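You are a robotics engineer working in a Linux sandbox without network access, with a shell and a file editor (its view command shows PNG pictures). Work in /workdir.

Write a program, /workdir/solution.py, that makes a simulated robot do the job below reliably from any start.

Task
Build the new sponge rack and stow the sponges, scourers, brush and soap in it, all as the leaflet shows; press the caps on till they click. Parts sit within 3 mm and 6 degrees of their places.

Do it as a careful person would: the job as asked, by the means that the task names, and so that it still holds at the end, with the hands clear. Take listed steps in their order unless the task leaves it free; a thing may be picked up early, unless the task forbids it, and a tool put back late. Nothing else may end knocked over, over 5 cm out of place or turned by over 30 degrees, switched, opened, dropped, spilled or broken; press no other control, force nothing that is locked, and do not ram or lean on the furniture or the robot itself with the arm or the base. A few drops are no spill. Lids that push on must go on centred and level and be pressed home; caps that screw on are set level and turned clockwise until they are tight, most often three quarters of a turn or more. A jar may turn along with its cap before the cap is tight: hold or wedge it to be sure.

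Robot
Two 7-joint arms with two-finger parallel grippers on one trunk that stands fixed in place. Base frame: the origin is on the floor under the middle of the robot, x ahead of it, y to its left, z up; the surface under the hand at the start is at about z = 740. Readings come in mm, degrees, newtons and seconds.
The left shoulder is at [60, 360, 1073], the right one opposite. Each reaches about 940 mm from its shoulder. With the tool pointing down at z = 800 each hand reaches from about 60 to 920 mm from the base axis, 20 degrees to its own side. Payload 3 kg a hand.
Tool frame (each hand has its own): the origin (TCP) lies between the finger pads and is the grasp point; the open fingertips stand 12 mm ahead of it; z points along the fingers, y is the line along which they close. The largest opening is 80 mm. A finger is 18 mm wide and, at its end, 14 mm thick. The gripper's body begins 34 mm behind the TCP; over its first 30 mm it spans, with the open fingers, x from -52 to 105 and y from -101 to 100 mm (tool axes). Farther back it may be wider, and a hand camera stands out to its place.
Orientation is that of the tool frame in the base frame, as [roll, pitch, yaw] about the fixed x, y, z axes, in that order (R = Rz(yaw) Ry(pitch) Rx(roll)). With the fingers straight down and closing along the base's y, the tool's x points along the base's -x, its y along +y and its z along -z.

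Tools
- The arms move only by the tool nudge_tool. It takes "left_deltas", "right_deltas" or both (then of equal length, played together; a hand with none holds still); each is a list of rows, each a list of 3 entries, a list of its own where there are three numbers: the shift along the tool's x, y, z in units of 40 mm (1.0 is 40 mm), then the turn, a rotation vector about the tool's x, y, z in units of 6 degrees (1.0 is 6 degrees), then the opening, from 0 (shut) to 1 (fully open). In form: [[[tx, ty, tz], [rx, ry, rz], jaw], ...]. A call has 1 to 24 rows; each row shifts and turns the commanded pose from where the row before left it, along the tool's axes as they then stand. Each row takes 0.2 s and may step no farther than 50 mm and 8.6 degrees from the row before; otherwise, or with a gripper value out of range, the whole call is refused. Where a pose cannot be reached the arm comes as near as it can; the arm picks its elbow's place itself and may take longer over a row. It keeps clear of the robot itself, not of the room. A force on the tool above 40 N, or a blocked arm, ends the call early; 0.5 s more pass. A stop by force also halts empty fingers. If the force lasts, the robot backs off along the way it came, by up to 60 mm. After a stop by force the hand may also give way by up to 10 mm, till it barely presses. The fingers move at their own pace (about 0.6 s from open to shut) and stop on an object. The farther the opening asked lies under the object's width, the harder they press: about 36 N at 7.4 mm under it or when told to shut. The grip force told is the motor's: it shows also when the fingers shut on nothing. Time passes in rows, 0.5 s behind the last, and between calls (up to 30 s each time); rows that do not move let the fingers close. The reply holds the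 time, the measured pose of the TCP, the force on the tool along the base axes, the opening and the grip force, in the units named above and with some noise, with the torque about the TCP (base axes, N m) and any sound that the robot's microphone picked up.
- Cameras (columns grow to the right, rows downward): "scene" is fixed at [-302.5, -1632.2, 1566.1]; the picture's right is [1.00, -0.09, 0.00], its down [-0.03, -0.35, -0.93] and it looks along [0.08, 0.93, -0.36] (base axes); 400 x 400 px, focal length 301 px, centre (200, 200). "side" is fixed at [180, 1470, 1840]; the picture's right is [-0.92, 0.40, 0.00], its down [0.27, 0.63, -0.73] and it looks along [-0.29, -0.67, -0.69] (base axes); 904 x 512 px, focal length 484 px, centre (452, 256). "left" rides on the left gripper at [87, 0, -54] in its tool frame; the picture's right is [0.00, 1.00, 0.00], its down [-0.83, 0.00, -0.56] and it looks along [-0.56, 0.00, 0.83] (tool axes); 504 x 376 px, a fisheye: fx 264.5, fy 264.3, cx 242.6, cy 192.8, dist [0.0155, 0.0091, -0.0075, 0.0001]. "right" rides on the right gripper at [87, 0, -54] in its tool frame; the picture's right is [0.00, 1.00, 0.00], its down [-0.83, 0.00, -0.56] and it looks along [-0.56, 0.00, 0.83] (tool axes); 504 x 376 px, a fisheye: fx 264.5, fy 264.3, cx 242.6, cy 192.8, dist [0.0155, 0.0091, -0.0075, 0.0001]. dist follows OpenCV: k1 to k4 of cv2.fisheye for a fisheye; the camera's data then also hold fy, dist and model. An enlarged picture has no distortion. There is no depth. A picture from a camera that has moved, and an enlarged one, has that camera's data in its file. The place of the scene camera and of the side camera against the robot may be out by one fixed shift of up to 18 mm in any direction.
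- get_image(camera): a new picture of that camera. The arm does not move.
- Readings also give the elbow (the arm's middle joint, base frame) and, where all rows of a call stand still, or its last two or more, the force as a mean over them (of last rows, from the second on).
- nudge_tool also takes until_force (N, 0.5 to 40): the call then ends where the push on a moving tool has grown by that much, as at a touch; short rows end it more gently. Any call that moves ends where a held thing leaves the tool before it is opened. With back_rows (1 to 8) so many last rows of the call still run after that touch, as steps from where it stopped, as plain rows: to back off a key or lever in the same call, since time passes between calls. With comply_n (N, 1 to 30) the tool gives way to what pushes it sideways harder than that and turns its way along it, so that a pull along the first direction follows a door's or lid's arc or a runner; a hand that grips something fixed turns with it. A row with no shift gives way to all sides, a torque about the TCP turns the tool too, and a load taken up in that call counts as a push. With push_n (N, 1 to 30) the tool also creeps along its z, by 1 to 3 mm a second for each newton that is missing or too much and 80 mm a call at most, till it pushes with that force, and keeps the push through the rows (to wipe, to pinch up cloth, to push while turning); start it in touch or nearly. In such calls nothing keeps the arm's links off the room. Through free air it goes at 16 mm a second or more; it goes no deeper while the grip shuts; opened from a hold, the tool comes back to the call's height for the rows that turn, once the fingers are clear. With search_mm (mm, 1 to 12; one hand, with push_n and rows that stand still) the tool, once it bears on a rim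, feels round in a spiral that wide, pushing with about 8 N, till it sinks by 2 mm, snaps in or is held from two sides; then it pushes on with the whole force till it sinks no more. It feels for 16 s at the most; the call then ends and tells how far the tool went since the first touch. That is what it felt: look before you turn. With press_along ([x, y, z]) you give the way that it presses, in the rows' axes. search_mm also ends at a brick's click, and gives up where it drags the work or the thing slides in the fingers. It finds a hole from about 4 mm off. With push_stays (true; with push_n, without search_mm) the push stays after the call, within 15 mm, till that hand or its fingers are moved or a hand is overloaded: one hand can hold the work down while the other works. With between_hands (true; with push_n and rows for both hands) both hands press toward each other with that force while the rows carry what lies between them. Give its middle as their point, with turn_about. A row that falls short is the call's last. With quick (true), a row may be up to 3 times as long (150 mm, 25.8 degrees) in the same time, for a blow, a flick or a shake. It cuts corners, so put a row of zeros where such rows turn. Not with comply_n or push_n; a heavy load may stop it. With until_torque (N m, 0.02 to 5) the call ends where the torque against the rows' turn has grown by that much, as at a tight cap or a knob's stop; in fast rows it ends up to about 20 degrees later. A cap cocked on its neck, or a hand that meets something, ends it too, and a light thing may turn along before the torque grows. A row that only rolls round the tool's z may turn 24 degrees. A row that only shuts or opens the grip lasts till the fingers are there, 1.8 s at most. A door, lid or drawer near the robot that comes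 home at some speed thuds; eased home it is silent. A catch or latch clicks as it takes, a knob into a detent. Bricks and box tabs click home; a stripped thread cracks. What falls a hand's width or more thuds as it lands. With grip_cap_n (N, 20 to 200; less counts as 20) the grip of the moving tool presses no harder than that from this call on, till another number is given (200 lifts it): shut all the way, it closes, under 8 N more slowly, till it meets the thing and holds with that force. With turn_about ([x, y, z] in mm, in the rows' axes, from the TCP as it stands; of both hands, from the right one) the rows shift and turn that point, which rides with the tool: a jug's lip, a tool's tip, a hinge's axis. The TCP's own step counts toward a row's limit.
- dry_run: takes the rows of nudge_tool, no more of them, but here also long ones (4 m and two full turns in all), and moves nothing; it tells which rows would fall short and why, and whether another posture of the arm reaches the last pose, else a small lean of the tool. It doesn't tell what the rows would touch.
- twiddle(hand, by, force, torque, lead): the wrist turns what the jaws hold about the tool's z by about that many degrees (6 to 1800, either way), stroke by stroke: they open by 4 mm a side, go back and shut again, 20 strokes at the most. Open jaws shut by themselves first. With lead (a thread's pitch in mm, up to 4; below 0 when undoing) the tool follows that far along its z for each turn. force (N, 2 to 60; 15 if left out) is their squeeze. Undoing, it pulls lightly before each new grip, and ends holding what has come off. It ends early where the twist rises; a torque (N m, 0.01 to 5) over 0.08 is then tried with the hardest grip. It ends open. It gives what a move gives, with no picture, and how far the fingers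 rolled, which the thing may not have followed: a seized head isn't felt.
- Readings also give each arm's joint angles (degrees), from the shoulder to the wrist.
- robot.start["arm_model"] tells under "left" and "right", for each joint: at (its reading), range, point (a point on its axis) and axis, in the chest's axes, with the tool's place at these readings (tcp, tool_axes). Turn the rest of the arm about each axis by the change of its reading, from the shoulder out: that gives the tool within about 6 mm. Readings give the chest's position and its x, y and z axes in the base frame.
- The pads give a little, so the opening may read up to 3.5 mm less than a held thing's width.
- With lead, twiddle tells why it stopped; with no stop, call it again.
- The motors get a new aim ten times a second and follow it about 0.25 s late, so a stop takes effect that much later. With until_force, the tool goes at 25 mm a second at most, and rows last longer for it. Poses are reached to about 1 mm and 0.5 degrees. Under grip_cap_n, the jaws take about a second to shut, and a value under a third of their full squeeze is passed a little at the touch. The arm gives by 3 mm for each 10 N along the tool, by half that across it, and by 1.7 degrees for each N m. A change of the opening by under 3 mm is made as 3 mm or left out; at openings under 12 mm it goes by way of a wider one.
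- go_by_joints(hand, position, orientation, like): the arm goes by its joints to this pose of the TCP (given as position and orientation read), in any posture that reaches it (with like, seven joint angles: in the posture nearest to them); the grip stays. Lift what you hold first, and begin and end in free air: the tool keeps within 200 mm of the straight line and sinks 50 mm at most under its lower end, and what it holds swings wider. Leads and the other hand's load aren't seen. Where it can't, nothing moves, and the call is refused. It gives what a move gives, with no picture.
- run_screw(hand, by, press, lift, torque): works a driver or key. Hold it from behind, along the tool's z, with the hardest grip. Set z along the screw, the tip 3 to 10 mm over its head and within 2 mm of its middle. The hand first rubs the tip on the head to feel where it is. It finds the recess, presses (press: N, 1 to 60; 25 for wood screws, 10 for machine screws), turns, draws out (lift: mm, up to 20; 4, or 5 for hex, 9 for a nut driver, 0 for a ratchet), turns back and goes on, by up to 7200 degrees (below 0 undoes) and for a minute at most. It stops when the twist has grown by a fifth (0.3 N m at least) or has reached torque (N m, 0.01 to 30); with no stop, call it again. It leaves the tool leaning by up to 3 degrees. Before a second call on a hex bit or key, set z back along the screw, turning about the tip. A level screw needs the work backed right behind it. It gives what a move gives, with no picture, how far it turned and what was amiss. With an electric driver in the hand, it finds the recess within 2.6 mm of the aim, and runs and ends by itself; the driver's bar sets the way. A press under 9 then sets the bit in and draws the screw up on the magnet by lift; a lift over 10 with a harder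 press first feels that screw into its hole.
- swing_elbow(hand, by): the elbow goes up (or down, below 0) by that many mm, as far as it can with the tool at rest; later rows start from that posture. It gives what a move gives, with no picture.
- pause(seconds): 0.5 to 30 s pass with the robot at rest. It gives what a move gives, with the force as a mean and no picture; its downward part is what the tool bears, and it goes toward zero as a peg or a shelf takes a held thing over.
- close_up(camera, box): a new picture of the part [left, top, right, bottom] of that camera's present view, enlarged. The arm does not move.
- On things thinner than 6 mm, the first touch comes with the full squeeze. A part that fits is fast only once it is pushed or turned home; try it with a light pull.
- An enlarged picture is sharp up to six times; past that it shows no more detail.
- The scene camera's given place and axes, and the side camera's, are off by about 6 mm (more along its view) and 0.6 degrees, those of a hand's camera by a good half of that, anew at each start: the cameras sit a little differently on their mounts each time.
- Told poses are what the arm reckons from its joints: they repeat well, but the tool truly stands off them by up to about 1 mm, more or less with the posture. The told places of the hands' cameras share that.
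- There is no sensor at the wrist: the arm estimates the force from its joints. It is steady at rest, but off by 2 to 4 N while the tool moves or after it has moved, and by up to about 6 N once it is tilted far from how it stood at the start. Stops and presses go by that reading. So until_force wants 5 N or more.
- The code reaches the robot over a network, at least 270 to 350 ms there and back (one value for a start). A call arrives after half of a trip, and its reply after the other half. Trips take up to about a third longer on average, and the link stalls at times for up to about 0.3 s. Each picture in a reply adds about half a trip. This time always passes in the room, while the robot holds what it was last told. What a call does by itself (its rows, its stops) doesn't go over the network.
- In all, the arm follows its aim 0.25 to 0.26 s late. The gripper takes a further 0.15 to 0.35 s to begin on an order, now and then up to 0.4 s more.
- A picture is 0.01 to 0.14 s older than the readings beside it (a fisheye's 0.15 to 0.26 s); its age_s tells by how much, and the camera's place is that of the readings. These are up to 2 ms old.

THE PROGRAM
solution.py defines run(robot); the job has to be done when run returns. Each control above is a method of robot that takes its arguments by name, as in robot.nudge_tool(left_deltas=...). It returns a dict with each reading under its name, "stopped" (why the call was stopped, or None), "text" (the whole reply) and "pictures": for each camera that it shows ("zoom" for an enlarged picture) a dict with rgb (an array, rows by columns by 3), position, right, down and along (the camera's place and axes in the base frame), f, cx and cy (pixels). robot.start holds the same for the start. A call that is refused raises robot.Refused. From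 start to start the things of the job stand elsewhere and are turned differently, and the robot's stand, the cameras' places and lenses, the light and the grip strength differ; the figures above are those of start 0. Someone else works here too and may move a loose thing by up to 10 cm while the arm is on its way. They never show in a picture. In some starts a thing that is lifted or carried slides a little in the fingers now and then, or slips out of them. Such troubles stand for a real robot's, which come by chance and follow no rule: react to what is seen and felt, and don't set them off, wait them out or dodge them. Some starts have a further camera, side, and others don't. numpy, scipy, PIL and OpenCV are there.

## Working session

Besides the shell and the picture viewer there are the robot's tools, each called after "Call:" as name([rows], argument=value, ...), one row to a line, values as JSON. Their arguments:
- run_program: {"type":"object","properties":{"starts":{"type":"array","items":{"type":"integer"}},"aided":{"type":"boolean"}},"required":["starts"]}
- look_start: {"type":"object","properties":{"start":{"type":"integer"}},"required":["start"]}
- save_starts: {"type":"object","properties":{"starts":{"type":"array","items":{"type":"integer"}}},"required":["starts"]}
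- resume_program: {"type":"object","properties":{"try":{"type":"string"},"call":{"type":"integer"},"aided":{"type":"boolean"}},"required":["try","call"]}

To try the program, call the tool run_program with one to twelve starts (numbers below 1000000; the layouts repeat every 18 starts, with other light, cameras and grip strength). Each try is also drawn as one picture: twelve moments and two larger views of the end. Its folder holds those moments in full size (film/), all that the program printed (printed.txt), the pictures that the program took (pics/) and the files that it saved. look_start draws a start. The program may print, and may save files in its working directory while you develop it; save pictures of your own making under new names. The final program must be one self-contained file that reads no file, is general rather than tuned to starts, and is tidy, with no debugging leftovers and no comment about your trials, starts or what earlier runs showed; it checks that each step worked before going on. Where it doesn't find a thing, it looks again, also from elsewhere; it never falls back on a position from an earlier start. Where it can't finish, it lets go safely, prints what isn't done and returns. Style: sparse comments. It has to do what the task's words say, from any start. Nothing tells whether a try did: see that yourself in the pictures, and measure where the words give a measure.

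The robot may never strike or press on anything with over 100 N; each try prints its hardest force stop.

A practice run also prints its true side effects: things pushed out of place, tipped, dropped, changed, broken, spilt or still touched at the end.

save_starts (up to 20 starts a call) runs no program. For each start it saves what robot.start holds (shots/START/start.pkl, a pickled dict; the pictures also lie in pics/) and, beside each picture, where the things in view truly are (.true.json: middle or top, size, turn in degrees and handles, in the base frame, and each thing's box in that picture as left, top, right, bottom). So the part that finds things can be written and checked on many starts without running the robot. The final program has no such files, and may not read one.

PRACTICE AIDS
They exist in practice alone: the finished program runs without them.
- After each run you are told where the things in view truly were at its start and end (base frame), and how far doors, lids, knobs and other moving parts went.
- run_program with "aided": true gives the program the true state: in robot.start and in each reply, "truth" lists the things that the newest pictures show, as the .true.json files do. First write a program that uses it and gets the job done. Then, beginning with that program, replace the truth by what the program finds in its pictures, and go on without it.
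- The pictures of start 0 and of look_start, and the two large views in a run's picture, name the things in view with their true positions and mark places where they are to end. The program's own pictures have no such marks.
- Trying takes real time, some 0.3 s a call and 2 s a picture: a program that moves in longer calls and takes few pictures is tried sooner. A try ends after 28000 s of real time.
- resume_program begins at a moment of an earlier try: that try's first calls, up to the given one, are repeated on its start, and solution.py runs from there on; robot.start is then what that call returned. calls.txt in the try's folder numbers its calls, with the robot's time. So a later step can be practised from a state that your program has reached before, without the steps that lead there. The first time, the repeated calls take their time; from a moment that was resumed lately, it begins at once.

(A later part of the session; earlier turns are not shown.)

```bash
cd /workdir && cat src/g_job.py src/z_run.py
```

```text
# ---------------------------------------------------------------- the job

@dataclass
class Hold:
    """A thing in a hand: where it came from, and what the gripper read on taking it."""
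    thing: Thing
    way: Way
    origin: np.ndarray
    width: float
    squeeze: float


class Job(Scene):
    def __init__(self, robot):
        super().__init__(robot)
        self.steps = leaflet_steps(self.base)
        self.slots = sum(self.steps, [])
        self.hold = None
        self.clicked = set()
        self.clearings = 6

    def options(self, things, slot, arm):
        """How to get on with the slot, best first, as (thing to move, its way or None, whether that ends in the slot)."""
        goals = alike(slot.kind, slot.allowance @ slot.goal)
        planners = {thing: Planner(self, thing, arm) for thing in things}
        for thing in things:
            yield thing, planners[thing].way(goals, slot.depth), True
        for thing in things:
            yield thing, planners[thing].detour(goals, slot.depth), False
        for thing in things:
            near = [t for t in self.loose() if t is not thing and t.kind not in POSTS
                    and min(norm((t.centre - at)[:2]) for at in (thing.centre, goals[0][:3, 3])) < NEAR + t.kind.size]
            near.sort(key=lambda t: norm(t.centre - thing.centre) - 2 * t.centre[2])
            stuck = not planners[thing].can_pick()
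            for hindrances in [[t] for t in near] + [near]:
                if hindrances is near:
                    yield thing, planners[thing].shove(goals, slot.depth), False
                planner = Planner(self, thing, arm, self.space(thing, *hindrances))
                freed = planner.can_pick() if stuck else planner.way(goals, slot.depth)
                if freed or hindrances is near and planner.shove(goals, slot.depth):
                    for other in hindrances:
                        yield other, Planner(self, other, arm).aside(thing.centre, goals[0][:3, 3]), False
        for thing in things:
            planner = Planner(self, thing, arm, daring=2.0)
            yield thing, planner.way(goals, slot.depth), True
            yield thing, planner.detour(goals, slot.depth), False

    def plan(self, things, slot, arm):
        for thing, way, final in self.options(things, slot, arm):
            if way:
                way.final = final
                return thing, way
        return None, None

    def prepare(self, things, slot):
        """Chooses what to move and how, by fresh measurements. Gives the thing, its way and close views of it."""
        self.glance(things[0].centre, slot.goal[:3, 3])
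        arm, views = self.active, {}
        while True:
            thing, way = self.plan(things, slot, arm)
            if thing in views:
                return thing, way, views[thing]
            thing = thing or next((t for t in things if t not in views), None)
            if not thing:
                raise Impasse(f'no hand can bring the {slot.kind.name} to its place')
            arm = way.arm if way else self.nearest(thing.centre)
            for parent in () if views else slot.parents:
                if not self.measure(parent.thing, arm) and slot is self.slots[0]:
                    self.search(self.base)
            views[thing] = self.locate(thing, arm)

    def confirm(self, thing, views, reach):
        pose, share = self.refine(thing, views, reach)
        if share < thing.kind.good * 0.6:
            raise Trouble(f'the {thing.kind.name} is no longer where it was')
        thing.pose = pose

    def descend(self, arm, goal, opening):
        """Comes to the goal from above all loose things, feeling its way down."""
        high = overhead(goal)
        if self.space().room(high, arm.width) < 10:
            arm.grip(opening)
        self.travel(arm, high)
        arm.grip(opening)
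        if not arm.feel(goal, 8, 5) and gap(arm.pose, goal)[0] > 5:
            arm.go(high)
            raise Trouble(f'the {arm.side} hand met something on its way down')

    def pick(self, thing, way, views):
        arm, kind = way.arm, thing.kind
        above = np.clip(34 - apply(inverse(way.grip), kind.hull)[:, 2].min(), LIFT, 70)
        thing.attempts.append((arm, thing.pose @ way.grip))
        self.use(arm)
        self.descend(arm, backed(thing.pose @ way.grip, above), way.opening)
        if not Planner(self, thing, arm).carries(way, thing.pose @ way.grip, way.goal @ way.grip, arm.joints):
            raise Trouble(f'the {arm.side} arm stands badly for carrying the {kind.name}')
        view = arm.look(thing.outline())
        self.confirm(thing, [view], 2.0)
        self.confirm(thing, views + [view], 3.0)
        tool = thing.pose @ way.grip
        arm.go(backed(tool, above))
        arm.feel(tool, stride=4)
        if gap(arm.pose, tool)[0] > (2.5 if arm.reply['stopped'] else 3.5):
            raise Trouble(f'the fingers do not get down to the {kind.name}')
        pose, share = fit(kind.shape, thing.pose, [arm.look(thing.outline())], shift(*thing.centre),
                          [1.5, 1.5, 0.3, 0, 0, 1], 5, max(kind.rough, 0.8), 0.2)
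        off = apply(inverse(arm.pose) @ pose @ way.grip, 3 * Z) - 3 * Z
        if share < kind.good * 0.4 or norm(off) > 4:
            raise Trouble(f'the {kind.name} is not between the fingers')
        shut = way.width - (19 if kind.soft else 12)
        arm.grip(shut, 20)
        if not max(way.width - (28 if kind.soft else 4), 1) < arm.width < way.width + 3 or arm.squeeze < 1:
            arm.grip(way.opening)
            raise Trouble(f'the fingers have no proper hold of the {kind.name}')
        way.grip = way.grip @ shift(-off[0], 0, -off[2])
        self.hold, thing.placed = Hold(thing, way, arm.pose @ inverse(way.grip), arm.width, arm.squeeze), False
        lifted = raised(arm.aim, LIFT)
        arm.follow([raised(arm.aim, 4)], 2)
        arm.grip(shut, 20 if kind.soft else 200)
        arm.go(lifted, stride=8)

    def shove(self, thing, way):
        arm = way.arm
        self.use(arm)
        self.descend(arm, thing.pose @ way.grip, 0)
        arm.feel(way.goal @ way.grip, 10, 4)
        thing.pose = shift(*(arm.pose - thing.pose @ way.grip)[:2, 3]) @ thing.pose
        arm.go(raised(arm.aim, 50), stride=8)
        arm.grip(OPEN)

    def holding(self):
        arm = self.hold.way.arm
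        return arm.width > 0.5 * self.hold.width and arm.squeeze > 0.25 * self.hold.squeeze

    def check_grip(self, touched=False):
        """Looks how the thing hangs in the hand: it may have slid down, or swung in the fingers."""
        thing, way = self.hold.thing, self.hold.way
        arm, kind = way.arm, thing.kind
        if not self.holding():
            raise Trouble(f'the {kind.name} has slipped out')
        thing.pose = before = arm.pose @ inverse(way.grip)
        view = arm.look(thing.outline(), 20)
        shape = kind.shape.squeezed(way.grip[:3, 1], arm.width / way.width) if kind.soft else kind.shape
        centre = arm.pose @ swing(Z, unit(arm.pose[2, :3] * [1, 0, 1]))

        def tried(drop, lean, sliding, swinging):
            guess = about(centre, shift(z=-drop) @ turn(Y, lean)) @ before
            spread = [kind.soft or angle(view.eye - thing.centre, Z) < 35, 0.3, sliding, 0.5, swinging, 0.5]
            pose, share = fit(shape, guess, [view], centre, spread, 2.5, max(kind.rough, 0.6), 0.15)
            return share * (1 - 0.006 * drop) / (1.15 if drop or lean else 1), pose

        drops = np.arange(0, np.clip(thing.outline()[:, 2].max() - arm.pose[2, 3] + 6, 4, 30), 3)
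        swung, post = kind.turn_for(3), kind in POSTS    # a post's lean hardly shows, and only a touch causes one
        found = [tried(drop, 0, 1, 0 if post else swung / 3) for drop in drops]
        if post and touched:
            found += [tried(0, k * swung / 2, 0, 1) for k in range(-4, 5)]
        elif swung and not post and (touched or max(share for share, _ in found) < kind.good):
            found += [tried(drop, k * swung, 1, swung / 2) for drop in drops[:3] for k in (-2, -1, 1, 2)]
        share, pose = max(found, key=lambda option: option[0])
        if share < 0.15:
            raise Trouble(f'the {kind.name} does not hang in the hand as it should')
        if norm(apply(pose, kind.hull) - apply(before, kind.hull)).max() > 1.5 + 2 * kind.rough:
            thing.pose, way.grip = pose, inverse(pose) @ arm.pose

    def carry(self, arm, goal, space, load):
        """Takes a load to the goal, low over the table for as much of the way as is clear."""
        level = frame(arm.aim[:3, :3], [*goal[:2, 3], arm.aim[2, 3]])
        low = list(itertools.takewhile(lambda pose: space.room(pose, arm.width, load) > 20, sweep(arm.aim, level, arm.shoulder)))
        joints = space.trace(arm, arm.joints, low) if low and goal[2, 3] > level[2, 3] + 40 else None
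        route = joints is not None and space.route(arm, low[-1], joints, goal, arm.width, load)
        if route:
            arm.go(*low, *route[0])
        else:
            self.travel(arm, goal, space, load)

    def place(self, thing, way):
        arm, kind, depth = way.arm, thing.kind, way.depth
        space = self.space(thing)
        self.check_grip()
        self.carry(arm, raised(way.goal @ way.grip, depth + HOVER), space, (kind, way.grip))
        arm.heard = ''
        for aside in np.zeros(3), *ring(1.3 if depth else 2, 0, 4)[:4]:
            self.check_grip(aside.any())
            tool = shift(*aside) @ way.goal @ way.grip
            if space.room(tool, way.parting) < -3:
                raise Trouble(f'the {kind.name} has slid too far in the fingers')
            arm.go(raised(tool, depth + HOVER - 5))
            if self.lower(arm, tool, depth) or not self.holding():
                thing.pose = arm.pose @ inverse(way.grip)
                return self.release(arm, way.parting)
            arm.go(raised(tool, depth + HOVER), stride=8)
        raise Trouble(f'the {kind.name} does not go down into its place')

    def lower(self, arm, tool, depth):
        """Feels the held thing down into place, past light touches; tells whether it got there."""
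        if arm.feel(raised(tool, depth + 6), stride=4):
            goal = arm.aim @ inverse(arm.pose) @ raised(tool, -2 if depth else -0.5)
            for force in (8, 12, 12) if depth > 15 else (7,):
                before = arm.pose[2, 3]
                if arm.feel(goal, force, 2.5) or (arm.pose - tool)[2, 3] < 3 or arm.pose[2, 3] > before - 1:
                    break
        return (arm.pose - tool)[2, 3] < np.clip(0.6 * depth, 7.5 if self.hold.thing.kind.ball else 4.5, 10) and arm.width < self.hold.width + 2

    def release(self, arm, opening):
        arm.grip(opening)
        self.hold = None
        arm.feel(backed(arm.aim, 20), 10, 5)
        arm.go(backed(arm.aim, 45))
        arm.grip(OPEN)

    def press(self, cap):
        """Presses a cap home with the shut fingertips, until it clicks."""
        top = apply(cap.pose, (0, 0, CAP.high[2] + 12))
        space = self.space(cap)
        tools = [(arm, tool_down(top, yaw)) for arm in (self.active, self.other(self.active)) for yaw in range(-180, 180, 15)]
        tools.sort(key=lambda option: gap(option[0].aim, option[1])[1] + 500 * (option[0] is not self.active))
        arm, tool = next(((arm, tool) for arm, tool in tools if space.room(tool, 0) > 8
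                          and space.route(arm, arm.aim, arm.joints, raised(tool, 30), OPEN)
                          and arm.posture(raised(tool, -25)) is not None), (None, None))
        if not arm:
            raise Trouble('no hand can press the cap')
        self.use(arm)
        self.travel(arm, raised(tool, 30))
        arm.grip(0)
        arm.heard = ''
        arm.go(raised(tool, 6), stride=8)
        for force in 18, 28, 35:
            arm.feel(raised(tool, -28), force, 1.5)
            arm.go(raised(tool, 6), stride=8)
            if clicks(arm.heard):
                self.clicked.add(cap)
                break
        arm.go(raised(tool, 45))
        arm.grip(OPEN)

    def put_back(self):
        """Sets the held thing down where it came from, or else where the hand is."""
        thing, way = self.hold.thing, self.hold.way
        with suppress(Trouble):
            self.travel(way.arm, raised(self.hold.origin @ way.grip, LIFT), self.space(thing), (thing.kind, way.grip))
        lowest = apply(way.arm.pose @ inverse(way.grip), thing.kind.hull)[:, 2].min()
        way.arm.feel(raised(way.arm.aim, max(TABLE, apply(self.hold.origin, thing.kind.hull)[:, 2].min()) - lowest), stride=3)
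        thing.pose = way.arm.pose @ inverse(way.grip)
        self.release(way.arm, way.opening)

    def recover(self):
        """After a mishap: brings back what the hand holds, or finds what fell, and gets the hand clear."""
        hold, arm = self.hold, self.active
        if hold and self.holding():
            return self.put_back()
        if hold:
            self.hold, hold.thing.pose = None, arm.pose @ inverse(hold.way.grip)
            self.doubt()
        if self.space().room(arm.aim, OPEN) < 10:
            if arm.squeeze > 1 and arm.width > 1:
                arm.grip(arm.width + 8)
            arm.go(backed(arm.aim, 45), stride=8)
        if arm.jaw < OPEN:
            arm.grip(OPEN)
        if hold:
            self.search(hold.thing)

    def doubt(self):
        """Has the things looked at again that lie on top in the rack."""
        placed = [slot for slot in self.slots if slot.done]
        for slot in placed:
            above = [other.thing for other in placed if other.height > slot.height]
            spots = [slot.thing.centre * [1, 1, 0] + thing.centre * Z for thing in above]
            slot.done = any(thing.holds(spot) or slot.thing.holds(thing.centre * [1, 1, 0] + slot.thing.centre * Z)
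                            for thing, spot in zip(above, spots))

    def sits(self, slot, leeway=3.0):
        aside, high, turned = miss(slot.kind, slot.thing.pose, slot.goal)
        slack = max(leeway / 3, 1.5 if slot.kind is CAP else 0.92 if slot.guided else 0.85)
        return norm(aside) < max(leeway, 4 * slot.guided) and high < (5 if slot.kind.soft else 3.8) * slack and turned < 6 * slack

    def make_room(self):
        """Moves a thing away that the finished rack would keep the hands from; tells whether there was one."""
        rack = apply(self.base.pose, box(np.arange(-145, 146, 5), np.linspace(-48, 48, 13), np.arange(30, 181, 10)))
        for thing in self.loose():
            if thing.kind not in POSTS and norm(rack - thing.centre).min() < 130 and not thing.kind.airy:
                space = Space([self.space(*self.loose()).points, rack])
                if not Planner(self, thing, self.active, space, -1.5).can_pick():
                    views = self.locate(thing)
                    way = Planner(self, thing, self.active).aside(*apply(self.base.pose, box((-PITCH, 0, PITCH), (0,), (0,))))
                    if way:
                        self.pick(thing, way, views)
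                        self.place(thing, way)
                        return True
        return False

    def advance(self, slot):
        """Takes a step nearer to having the slot filled, or finds that it is."""
        if slot.thing and slot.thing.placed:
            self.locate(slot.thing, self.active)
            if self.sits(slot, LEEWAYS[min(slot.efforts, 6)]) or slot.thing in self.clicked:
                slot.thing.placed = True
                if slot.kind is CAP and slot.thing not in self.clicked:
                    self.press(slot.thing)
                slot.done, slot.efforts, slot.true = True, max(slot.efforts, 4), self.sits(slot)
                return
            aside = miss(slot.kind, slot.thing.pose, slot.goal)[0]
            slot.allowance = shift(*-0.35 * aside * (norm(aside) < 6 and not slot.depth))
        slot.tries += 1
        things = [slot.thing] if slot.thing else [t for t in self.stock if t.kind is slot.kind and all(s.thing is not t for s in self.slots)]
        for thing in things:
            if thing.pose is None:
                self.search(thing)
        things.sort(key=lambda t: t.centre[1] * np.sign(self.base.centre[1] - slot.goal[1, 3]) * (-1) ** (slot.tries // 3))
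        thing, way, views = self.prepare(things, slot)
        if not way.width:
            return self.shove(thing, way)
        self.pick(thing, way, views)
        if thing in things:
            slot.thing = thing
        self.place(thing, way)
        thing.placed, thing.attempts = way.final, []
        slot.efforts += way.final
        if way.final and clicks(way.arm.heard):
            self.clicked.add(thing)

    def finish(self):
        for attempt in range(3):
            try:
                self.take_stock()
                break
            except Trouble as trouble:
                if attempt == 2:
                    raise
                print(f'{trouble}; looking again')
                self.rearrange(self.active, self.active.aim)
        self.work()
        self.doubt()
        self.work()

    def leave(self):
        """Puts down what a hand still holds and takes both hands away."""
        with suppress(Trouble):
            self.recover()
        for arm in sorted(self.arms, key=lambda arm: arm is not self.active):
            self.park(arm)

    def report(self):
        faults = [f'the {slot.kind.name} is not in the rack' if not slot.done else
                  'a cap has not clicked' if slot.kind is CAP and slot.thing not in self.clicked else
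                  None if slot.true else f'the {slot.kind.name} sits off its place' for slot in self.slots]
        print('Not done: ' + '; '.join(filter(None, faults)) if any(faults) else 'The rack is built and filled.')

    def work(self):
        """Goes through the leaflet's steps; a slot that gives trouble waits for the others of its step."""
        mishaps = dict.fromkeys(self.slots, 0)
        while not all(slot.done for slot in self.slots):
            step = next(step for step in self.steps if not all(slot.done for slot in step))
            slot = min((slot for slot in step if not slot.done), key=lambda slot: (mishaps[slot] // Impasse.weight, not slot.thing, mishaps[slot]))
            if slot.tries + mishaps[slot] > 22:
                raise Trouble(f'the {slot.kind.name} will not go into its place')
            try:
                self.recover()
                if step is self.steps[1] and self.clearings:
                    self.clearings -= 1
                    self.clearings *= self.make_room()
                else:
                    self.advance(slot)
            except Trouble as trouble:
                print(f'{trouble}; trying again')
                mishaps[slot] += trouble.weight
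                slot.efforts += trouble.weight * bool(slot.thing and slot.thing.placed)


def clicks(sounds):
    return 'snap' in sounds or 'click' in sounds



def run(robot):
    job = Job(robot)
    for stage in job.finish, job.leave:
        try:
            stage()
        except Exception as reason:
            print(f'Cannot go on: {reason}')
    job.report()
```

```bash
cd /workdir && cat src/a_geom.py src/b_vision.py
```

```text
import copy
import itertools
from contextlib import suppress
from dataclasses import dataclass, field

import cv2
import numpy as np
from scipy import ndimage
from scipy.spatial import ConvexHull, cKDTree
from scipy.spatial.transform import Rotation

X, Y, Z = np.eye(3)
TABLE = 740.0
MAT = 750.0
TALLEST = MAT + 105     # no loose thing stands higher


class Trouble(Exception):
    """A step did not work out; it may be tried again."""
    weight = 1


class Impasse(Trouble):
    """Trying again is unlikely to help."""
    weight = 6


# ---------------------------------------------------------------- poses (4 x 4, mm, degrees)

def frame(axes=None, at=(0, 0, 0)):
    pose = np.eye(4)
    if axes is not None:
        pose[:3, :3] = axes
    pose[:3, 3] = at
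    return pose


def shift(x=0.0, y=0.0, z=0.0):
    return frame(at=(x, y, z))


def turn(axis, degrees=1.0):
    return frame(cv2.Rodrigues(np.radians(np.multiply(axis, degrees, dtype=float)))[0])


def flat(x, y, z, yaw=0.0):
    return shift(x, y, z) @ turn(Z, yaw)


def inverse(pose):
    return frame(pose[:3, :3].T, -pose[:3, :3].T @ pose[:3, 3])


def apply(pose, points):
    return np.asarray(points, float) @ pose[:3, :3].T + pose[:3, 3]


def norm(v):
    return np.linalg.norm(v, axis=-1)


def unit(v):
    return v / np.maximum(norm(v), 1e-9)[..., None]


def rotvec(axes):
    return Rotation.from_matrix(axes[:3, :3]).as_rotvec(degrees=True)


def gap(a, b):
    """Distance and angle between two poses."""
    return norm(a[:3, 3] - b[:3, 3]), norm(rotvec(a[:3, :3] @ b[:3, :3].T))


def angle(a, b):
    return np.degrees(np.arccos(np.clip(unit(a) @ unit(b), -1, 1)))


def heading(v):
    return np.degrees(np.arctan2(v[1], v[0]))


def wrap(degrees, period=360):
    return (degrees + period / 2) % period - period / 2


def swing(a, b):
    """The least turn that takes direction a to b."""
    axis = np.cross(a, b)
    return turn(unit(axis) if norm(axis) > 1e-6 else unit(np.cross(a, [0.6, 0.8, 0.1])), angle(a, b))


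def varied(pose, v):
    """The pose shifted by v[:3] and turned by v[3:], along its own axes."""
    return pose @ shift(*v[:3]) @ turn(v[3:])


def about(centre, change):
    """The change, made in the frame centre."""
    return centre @ change @ inverse(centre)


def tilt(pose):
    return angle(pose[:3, 2], Z)


def raised(pose, height):
    return shift(z=height) @ pose


def tool_down(at, yaw=0.0, lean=0.0):
    """Fingers down, the camera looking along yaw; lean swings the fingers that way."""
    return flat(*at, yaw) @ turn(Y, 180 - lean)


# ---------------------------------------------------------------- pictures and edge fitting

def contrast(a, b, floor=-1.0):
    return np.maximum((a - b) / (a + b + 20), floor)


CUES = {
    'dark': lambda r, g, b: -0.4 * np.log(r + g + b + 60),
    'light': lambda r, g, b: 0.6 * np.log(r + g + b + 60),
    'edge': lambda r, g, b: 0.5 * np.log(np.dstack([r, g, b]) + 20),
    'red': lambda r, g, b: contrast(r, np.maximum(g, b), 0.17),
    'green': lambda r, g, b: contrast(g, np.maximum(r, b), 0.08),
    'blue': lambda r, g, b: contrast(b, np.maximum(r, g), 0.11),
    'yellow': lambda r, g, b: contrast(np.minimum(r, g), b, 0.2),
    'teal': lambda r, g, b: contrast(np.minimum(g, b), r, 0.11),
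    'wood': lambda r, g, b: contrast(r, b, 0.13),
}


class View:
    """An enlarged (pinhole) picture of a hand's camera; mount is that camera's calibration."""

    def __init__(self, picture, mount, distance):
        self.rgb = picture['rgb']
        self.f = picture['f']
        self.centre = np.array([picture['cx'], picture['cy']]) - 0.5
        axes = Rotation.from_matrix(np.column_stack([picture[k] for k in ('right', 'down', 'along')]))
        self.told = frame(axes.as_matrix(), picture['position'])
        self.mount = mount
        self.detail = self.f / distance
        self.cues = {}
        self.free = np.ones(self.rgb.shape[:2], np.uint8)

    @property
    def pose(self):
        return self.told @ self.mount

    @property
    def eye(self):
        return self.pose[:3, 3]

    def project(self, points):
        local = apply(inverse(self.pose), points)
        return local[..., :2] / np.maximum(local[..., 2:], 1.0) * self.f + self.centre

    def on_plane(self, pixels, z):
        pixels = np.asarray(pixels, float)
        rays = np.concatenate([(pixels - self.centre) / self.f, np.ones_like(pixels[..., :1])], -1)
        rays = rays @ self.pose[:3, :3].T
        return self.eye + rays * (z - self.eye[2]) / np.minimum(rays[..., 2:], -1e-3)

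    def scale(self, points):
        """Pixels to the millimetre."""
        return self.f / np.maximum((points - self.eye) @ self.pose[:3, 2], 20)

    def sharpen(self, parts):
        """Doubles the detail with enlarged parts of the same view."""
        self.rgb = cv2.resize(self.rgb, None, fx=2, fy=2)
        self.free = cv2.resize(self.free, None, fx=2, fy=2)
        self.f, self.centre, self.detail = 2 * self.f, 2 * self.centre + 0.5, 2 * self.detail
        total, weights = 8 * np.float32(self.rgb), np.full((*self.free.shape, 1), 8.0)
        for part in parts:
            corners = box((0, part.rgb.shape[1] - 1), (0, part.rgb.shape[0] - 1), (0,))[:, :2]
            rays = np.column_stack([(corners - part.centre) / part.f, np.ones(4)]) * 500
            warp = cv2.getPerspectiveTransform(np.float32(corners), np.float32(self.project(apply(part.pose, rays))))
            inner = ndimage.distance_transform_cdt(np.pad(part.free[1:-1, 1:-1], 1)).astype(np.float32)
            rgb, weight = (cv2.warpPerspective(image, warp, self.free.shape[::-1]) for image in (part.rgb, inner))
            gain = self.rgb[weight > 1].mean(0) / (rgb[weight > 1].mean(0) + 1e-3)
            total += rgb * gain * weight[..., None]
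            weights += weight[..., None]
        self.rgb = np.uint8(np.clip(total / weights + 0.5, 0, 255))

    def hide(self, corners):
        """Leaves out what a convex body covers."""
        hull = cv2.convexHull(np.clip(self.project(corners), -9000, 9000).astype(np.int32))
        cv2.fillConvexPoly(self.free, hull, 0)

    def without(self, bodies):
        other = copy.copy(self)
        other.free = self.free.copy()
        for corners in bodies:
            other.hide(corners)
        return other

    def cropped(self, points, margin):
        """The part of the picture round the points."""
        pixels, size, other = self.project(points), np.array(self.free.shape[::-1]), copy.copy(self)
        low = np.clip(pixels.min(0) - margin * self.detail, 0, size - 16).astype(int)
        high = np.clip(pixels.max(0) + margin * self.detail, low + 16, size).astype(int)
        window = slice(low[1], high[1]), slice(low[0], high[0])
        other.rgb, other.free, other.centre, other.cues = self.rgb[window], self.free[window].copy(), self.centre - low, {}
        return other

    def shows(self, pixels):
        return sample(self.free, pixels, cv2.INTER_NEAREST) > 0

    def cue(self, name, pixels, blur=0.0):
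        """The named cue's values at the pixels."""
        if name not in self.cues:
            rgb = self.rgb.astype(np.float32)
            if name in TEXTURES:
                image = TEXTURES[name](np.log(rgb.sum(2) + 60), self.detail)
            else:
                image = CUES[name](*cv2.GaussianBlur(rgb, (0, 0), 0.7 + 0.08 * self.detail).transpose(2, 0, 1))
            self.cues[name] = np.int16(image * 4000)
        image = cv2.GaussianBlur(self.cues[name], (0, 0), blur) if blur else self.cues[name]
        return sample(image, pixels, border=cv2.BORDER_REPLICATE) / np.float32(4000)


def grain(light, scale):
    """Fine texture that runs every way, as on wire wool."""
    fine = cv2.GaussianBlur(light, (0, 0), 0.4 + 0.15 * scale)
    gx, gy = (cv2.Scharr(fine, cv2.CV_32F, *d) / 32 for d in ((1, 0), (0, 1)))
    xx, yy, xy = (cv2.GaussianBlur(m, (0, 0), 1 + 0.7 * scale) for m in (gx * gx, gy * gy, gx * gy))
    return np.minimum(np.sqrt(np.maximum((xx + yy) / 2 - np.hypot((xx - yy) / 2, xy), 0)) * (3 + 2 * scale), 0.8)


def mesh(light, scale):
    """Texture that fills an area, as a basket's wires do."""
    fine = cv2.GaussianBlur(light, (0, 0), 0.5 + 0.2 * scale) - cv2.GaussianBlur(light, (0, 0), 0.5 + 2 * scale)
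    energy = cv2.resize(cv2.GaussianBlur(fine ** 2, (0, 0), 3 * scale), None, fx=0.5 / scale, fy=0.5 / scale)
    wide, narrow = (cv2.getStructuringElement(cv2.MORPH_ELLIPSE, (n, n)) for n in (19, 13))
    return cv2.resize(0.2 * np.log(4e-4 + cv2.dilate(cv2.erode(energy, wide), narrow)), light.shape[::-1])


TEXTURES = {'grain': grain, 'mesh': mesh}


def sample(image, pixels, how=cv2.INTER_LINEAR, border=cv2.BORDER_CONSTANT):
    spots = np.asarray(pixels, np.float32).reshape(-1, 2)
    padded = np.zeros((len(spots) // 1024 + 1, 1024, 2), np.float32)
    padded.reshape(-1, 2)[:len(spots)] = spots
    values = cv2.remap(image, padded, None, how, borderMode=border)
    return values.reshape(-1, *image.shape[2:])[:len(spots)].reshape(np.shape(pixels)[:-1] + image.shape[2:])


class Shape:
    """What of a thing makes edges: convex bodies, wires, and rims that show from the side they face."""

    def __init__(self):
        self.points = np.zeros((0, 3))
        self.parts = []

    def add(self, kind, points, cue='edge', facing=None):
        self.parts.append((len(self.points) + np.arange(len(points)), kind, cue, facing))
        self.points = np.vstack([self.points, points])
        return self

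    def body(self, points, cue='edge'):
        return self.add('body', points, cue)

    def rim(self, points, facing=None, cue='edge'):
        return self.add('rim', points, cue, facing)

    def wire(self, a, b, radius, cue='light'):
        ends = np.vstack([ring(radius, z, 8) for z in (0, norm(np.subtract(b, a)))])
        return self.add('wire', apply(shift(*a) @ swing(Z, np.subtract(b, a)), ends), cue)

    def only(self, parts):
        other = Shape()
        for ids, *rest in self.parts[parts]:
            other.add(rest[0], self.points[ids], *rest[1:])
        return other

    def squeezed(self, axis, factor):
        other = copy.copy(self)
        other.points = self.points - np.outer(self.points @ axis, axis) * (1 - factor)
        return other

    def cloud(self, step=4.0):
        """Points all over the thing."""
        spots = []
        for ids, kind, _, _ in self.parts:
            corners = self.points[ids]
            if kind == 'rim':
                faces = np.stack([corners[:-1], corners[1:], corners[1:]], 1)
            else:
                faces = corners[ConvexHull(corners, qhull_options='QJ').simplices]
            for face in faces:
                t = np.linspace(0, 1, int(norm(face - np.roll(face, 1, 0)).max() / step * 1.5) + 2)
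                u, v = (k.ravel() for k in np.meshgrid(t, t))
                spots.append((np.column_stack([u, v, 1 - u - v]) @ face)[u + v <= 1.001])
        spots = np.vstack(spots)
        spots = spots[np.argsort(-norm(spots - spots.mean(0)))]
        return spots[np.unique(np.floor(spots / step), axis=0, return_index=True)[1]]

    def edges(self, view, pose, spacing, masked=True):
        """Spots on the visible edges, as (vertex, vertex, share), their cues and their outward normals."""
        pixels = view.project(apply(pose, self.points))
        eye = apply(inverse(pose), view.eye)
        hulls = {k: ids[cv2.convexHull(np.float32(pixels[ids]), clockwise=True, returnPoints=False)[:, 0]]
                 for k, (ids, kind, _, _) in enumerate(self.parts) if kind != 'rim'}
        bodies = {k: norm(self.points[ids].mean(0) - eye) for k, (ids, kind, _, _) in enumerate(self.parts) if kind == 'body'}
        found = []
        for k, (ids, kind, cue, facing) in enumerate(self.parts):
            if cue is None or (facing is not None and unit(eye - self.points[ids[0]]) @ facing < 0.15):
                continue
            line = ids if kind == 'rim' else np.append(hulls[k], hulls[k][0])
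            steps = np.diff(pixels[line], axis=0)
            length = np.append(0, np.cumsum(norm(steps) + 1e-9))
            at = np.arange(spacing / 2, length[-1], max(spacing, length[-1] / 600))
            i = np.searchsorted(length, at) - 1
            share = (at - length[i]) / (length[i + 1] - length[i])
            spots = pixels[line[i]] + steps[i] * share[:, None]
            keep = view.shows(spots) if masked else np.ones(len(spots), bool)
            for other, distance in bodies.items() if kind == 'body' else ():
                if other != k and (distance < bodies[k] or self.parts[other][2] == cue):
                    keep &= ~inside(pixels[hulls[other]], spots)
            if keep.any():
                found.append((line[i][keep], line[i + 1][keep], share[keep], cue, outward(steps[i])[keep]))
        return found


def outward(steps):
    return unit(steps)[:, ::-1] * [-1, 1]


def inside(hull, spots):
    sides = outward(np.roll(hull, -1, 0) - hull)
    return (spots @ sides.T - (sides * hull).sum(1)).max(1, initial=-1e9) < 1.5


class Match:
    """For spots on a shape's edges, the picture's edge within reach (mm)."""

    def __init__(self, shape, pose, view, reach, spacing=7):
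        self.shape, self.view = shape, view
        found = shape.edges(view, pose, spacing) or [(np.zeros(0, int), np.zeros(0, int), np.zeros(0), 'dark', np.zeros((0, 2)))]
        self.a, self.b, self.share, self.normals = (np.concatenate([part[k] for part in found]) for k in (0, 1, 2, 4))
        cues = np.concatenate([[part[3]] * len(part[0]) for part in found])
        points = self.points(pose)
        spots, self.scale = view.project(points), view.scale(points)
        spans = reach * self.scale[:, None] + 2
        offsets = np.arange(-int(spans.max(initial=2)) - 1, int(spans.max(initial=2)) + 2.0)
        strength = np.zeros((len(spots), len(offsets)))
        for cue in set(cues):
            strength[cues == cue] = self.strength(cue, spots[cues == cue], self.normals[cues == cue], offsets)
        middle = strength[:, 1:-1]
        peaks = middle * (middle >= strength[:, :-2]) * (middle > strength[:, 2:]) * (abs(offsets[1:-1]) <= spans)
        rows, k = np.arange(len(spots)), (np.sqrt(peaks) * np.exp(-(offsets[1:-1] / spans) ** 2)).argmax(1)
        low, top, high = (strength[rows, k + d] for d in range(3))
        offset = offsets[k + 1] + np.clip((high - low) / (4 * top - 2 * low - 2 * high + 1e-9), -0.5, 0.5)
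        self.targets = spots + self.normals * offset[:, None]
        self.weights = np.clip(peaks[rows, k] / 0.035 - 0.15, 0, 1)

    def points(self, pose):
        a, b = self.shape.points[self.a], self.shape.points[self.b]
        return apply(pose, a + (b - a) * (self.share[:, None]))

    def strength(self, cue, spots, normals, offsets):
        along = normals[:, ::-1] * [1, -1]
        grid = spots[:, None] + normals[:, None] * np.arange(offsets[0] - 1, offsets[-1] + 2)[:, None]
        profile = sum(self.view.cue(cue, grid + along[:, None] * k) for k in (-3, -1.5, 0, 1.5, 3)) / 5
        fall = profile[:, :-2] - profile[:, 2:]
        return (norm(fall) / 1.7 if cue == 'edge' else np.maximum(fall, 0)) * self.view.shows(grid[:, 1:-1])

    def misfits(self, pose):
        return ((self.view.project(self.points(pose)) - self.targets) * self.normals).sum(1) / self.scale


def adjust(sights, spread, reach, finest, rounds=6):
    """Finds the numbers that draw shapes onto the pictures' edges; spread says how large each is likely to be.

    A sight is (shape, view, the shape's pose as a function of the numbers, the view's own likely offset).
    Gives the numbers and the share of the edges that agree, all sides of a shape counting alike.
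    """
    free, count = np.flatnonzero(spread), np.count_nonzero(spread)
    prior = np.diag(1 / np.concatenate([np.array(spread)[free], *[(slack, slack, 0.15) for *_, slack in sights]]) ** 2)
    v, own = np.zeros(len(spread)), np.zeros((len(sights), 3))
    for near in np.geomspace(reach, finest, rounds):
        misfits, slopes, weights, votes = [], [], [], []
        for k, (shape, view, place, _) in enumerate(sights):
            offset = shift(*view.pose[:3, :2] @ own[k, :2])
            match = Match(shape, offset @ place(v), view, near)
            misfit = match.misfits(offset @ place(v))
            slope = np.zeros((len(misfit), len(prior)))
            for column, step in enumerate(np.eye(len(v))[free]):
                slope[:, column] = (match.misfits(offset @ place(v + 0.01 * step)) - misfit) / 0.01
            slope[:, count + 3 * k:count + 3 * k + 3] = np.column_stack([match.normals, np.ones(len(misfit))])
            misfits.append(misfit + own[k, 2])
            slopes.append(slope)
            weights.append(match.weights)
            votes.append(evenly(match.normals))
        r, jacobian, weight, vote = map(np.concatenate, (misfits, slopes, weights, votes))
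        step = np.zeros(len(prior))
        for _ in range(6):
            weighted = jacobian.T * weight / (1 + (2 * (r + jacobian @ step) / near) ** 2) ** 1.5 / (0.4 + near) ** 2
            step = -np.linalg.solve(weighted @ jacobian + prior, weighted @ r + prior @ np.append(v[free], own))
        v[free] += step[:count]
        own += step[count:].reshape(-1, 3)
    return v, (weight * (abs(r + jacobian @ step) < finest)) @ vote / max(vote.sum(), 2.5)


def evenly(normals):
    """Weights by which a long straight edge counts for little more than a short one."""
    ways = np.round(heading(normals.T) / 45).astype(int) % 8
    return 1 / (np.bincount(ways, minlength=8)[ways] + 4)


def fit(shape, pose, views, centre, spread, reach=4.0, finest=0.5, slack=0.5):
    """Moves the pose, about the frame centre, onto the edges. Gives it and the share of its edges that agree."""
    def place(v):
        return varied(centre, v) @ inverse(centre) @ pose

    v, share = adjust([(shape, view, place, slack) for view in views], spread, reach, finest)
    return place(v), share


def prominence(shape, pose, view):
    """How much better the shape fits there than just beside: among wires, a colourless outline fits anywhere."""
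    poses = [pose] + [shift(*view.pose[:3, :3] @ way) @ pose for way in ring(3.5, 0, 5)[:5]]
    shares = [fit(shape, tried, [view], tried, [0.3, 0.3, 0.3, 0, 0, 0], 1.0)[1] for tried in poses]
    return shares[0] - np.mean(shares[1:])


# ---------------------------------------------------------------- searching the worktop

CELL = 2.0
WORKTOP = np.array([[220.0, -560.0], [900.0, 900.0]])


def grid(region, z, cell=CELL):
    x, y = np.meshgrid(*(np.arange(a, b, cell) for a, b in np.transpose(region)), indexing='ij')
    return np.dstack([x, y, np.full_like(x, z)])


def edge_maps(view, cue, pixels):
    """For 16 headings, where an edge that faces that way stands out in a plan of the picture."""
    plan = view.cue(cue, pixels, 0.3 * CELL * view.detail).reshape(*pixels.shape[:2], -1)
    gx, gy = np.gradient(plan, axis=(0, 1))
    seen = view.shows(pixels)
    maps = np.empty((16, *seen.shape), np.float32)
    for k, t in enumerate(np.arange(16, dtype=np.float32) * np.pi / 8):
        fall, across = -gx * np.cos(t) - gy * np.sin(t), norm(gx * np.sin(t) - gy * np.cos(t))
        fall = (norm(fall) if cue == 'edge' else fall[..., 0]) - across
        strength = np.clip(fall / (0.08 if cue == 'edge' else 0.05), 0, 1).astype(np.float32) * seen
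        strength = cv2.GaussianBlur(cv2.dilate(strength, np.ones((3, 3))), (0, 0), 0.8)
        maps[k] = strength - 0.7 * cv2.blur(strength, (21, 21))
    return maps


def scan(shape, lies, views, region, count):
    """The poses in the region, among the given lies, that the views' edges speak for most, with their scores."""
    cells = grid(region, 0)
    size = np.array(cells.shape[:2])
    scores = np.zeros((len(lies), *size), np.float32)
    heights = np.array([apply(lie, shape.points)[:, 2] for lie in lies])
    levels = np.round((heights.min(1) + heights.max(1)) / 4) * 2
    pad = int(max(norm(apply(lie, shape.points)[:, :2]).max() for lie in lies) / CELL + 0.4 * np.ptp(heights) / CELL) + 8
    for view, level in itertools.product(views, np.unique(levels)):
        seen = view.shows(view.project(cells + level * Z))
        if not seen.any():
            continue
        low, high = np.argwhere(seen).min(0), np.argwhere(seen).max(0) + 1
        pixels = view.project(grid(region[0] + CELL * np.array([low - pad, high + pad - 0.5]), level))
        maps = {cue: edge_maps(view, cue, pixels) for _, _, cue, _ in shape.parts if cue}
        lively = np.max([m.max(0) for cue, m in maps.items() if cue != 'edge' or len(maps) == 1], 0) > 0.5
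        lively = cv2.blur(np.float32(lively), (pad, pad))[pad:-pad, pad:-pad] * pad > 1
        chosen = np.flatnonzero(levels == level)
        scores[chosen] -= 0.15 * seen
        tile = int(np.clip(14 * (view.eye[2] - level) / (np.ptp(heights[chosen[0]]) + 1), 40, 200) / CELL)
        for corner in itertools.product(*map(range, low, high, (tile, tile))):
            (i, j), (m, n) = corner - low, np.minimum(tile, high - corner)
            if not lively[i:i + m, j:j + n].any():
                continue
            middle = cells[corner[0] + m // 2, corner[1] + n // 2]
            for k in chosen:
                marks = template(shape, shift(*middle) @ lies[k], view, level, middle, pad)
                scores[k, corner[0]:corner[0] + m, corner[1]:corner[1] + n] += sum(
                    weight * maps[cue][way, i + di:i + di + m, j + dj:j + dj + n] for weight, cue, way, di, dj in marks)
        if level == levels.max():
            view.cues.clear()
    best = scores.max(0)
    found, apart = [], max(7, pad // 5)
    while len(found) < count and best.max() > 0.08:
        i, j = np.unravel_index(best.argmax(), size)
        found.append((shift(*cells[i, j]) @ lies[scores[:, i, j].argmax()], best[i, j]))
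        best[max(i - apart, 0):i + apart + 1, max(j - apart, 0):j + apart + 1] = 0
    return found


def template(shape, pose, view, level, origin, pad):
    """The shape's edges in a plan at that level, as (weight, cue, heading, cell, cell)."""
    pixels = view.project(apply(pose, shape.points))
    found = shape.edges(view, pose, np.ptp(pixels, axis=0).sum() / 24 + 1, masked=False)
    if not found:
        return []
    a, b, share, normals = (np.concatenate([part[k] for part in found]) for k in (0, 1, 2, 4))
    spots = pixels[a] + (pixels[b] - pixels[a]) * share[:, None]
    at = view.on_plane(spots, level)
    out = view.on_plane(spots + normals, level) - at
    along = unit(view.on_plane(spots + normals[:, ::-1] * [1, -1], level) - at)
    out -= along * (out * along).sum(1, keepdims=True)
    places = np.clip(np.round((at - origin)[:, :2] / CELL).astype(int) + pad, 0, 2 * pad)
    weights = evenly(normals)
    cues = [part[3] for part in found for _ in part[0]]
    return list(zip((weights / weights.sum()).tolist(), cues, np.round(heading(out.T) / 22.5).astype(int) % 16, *places.T))
```

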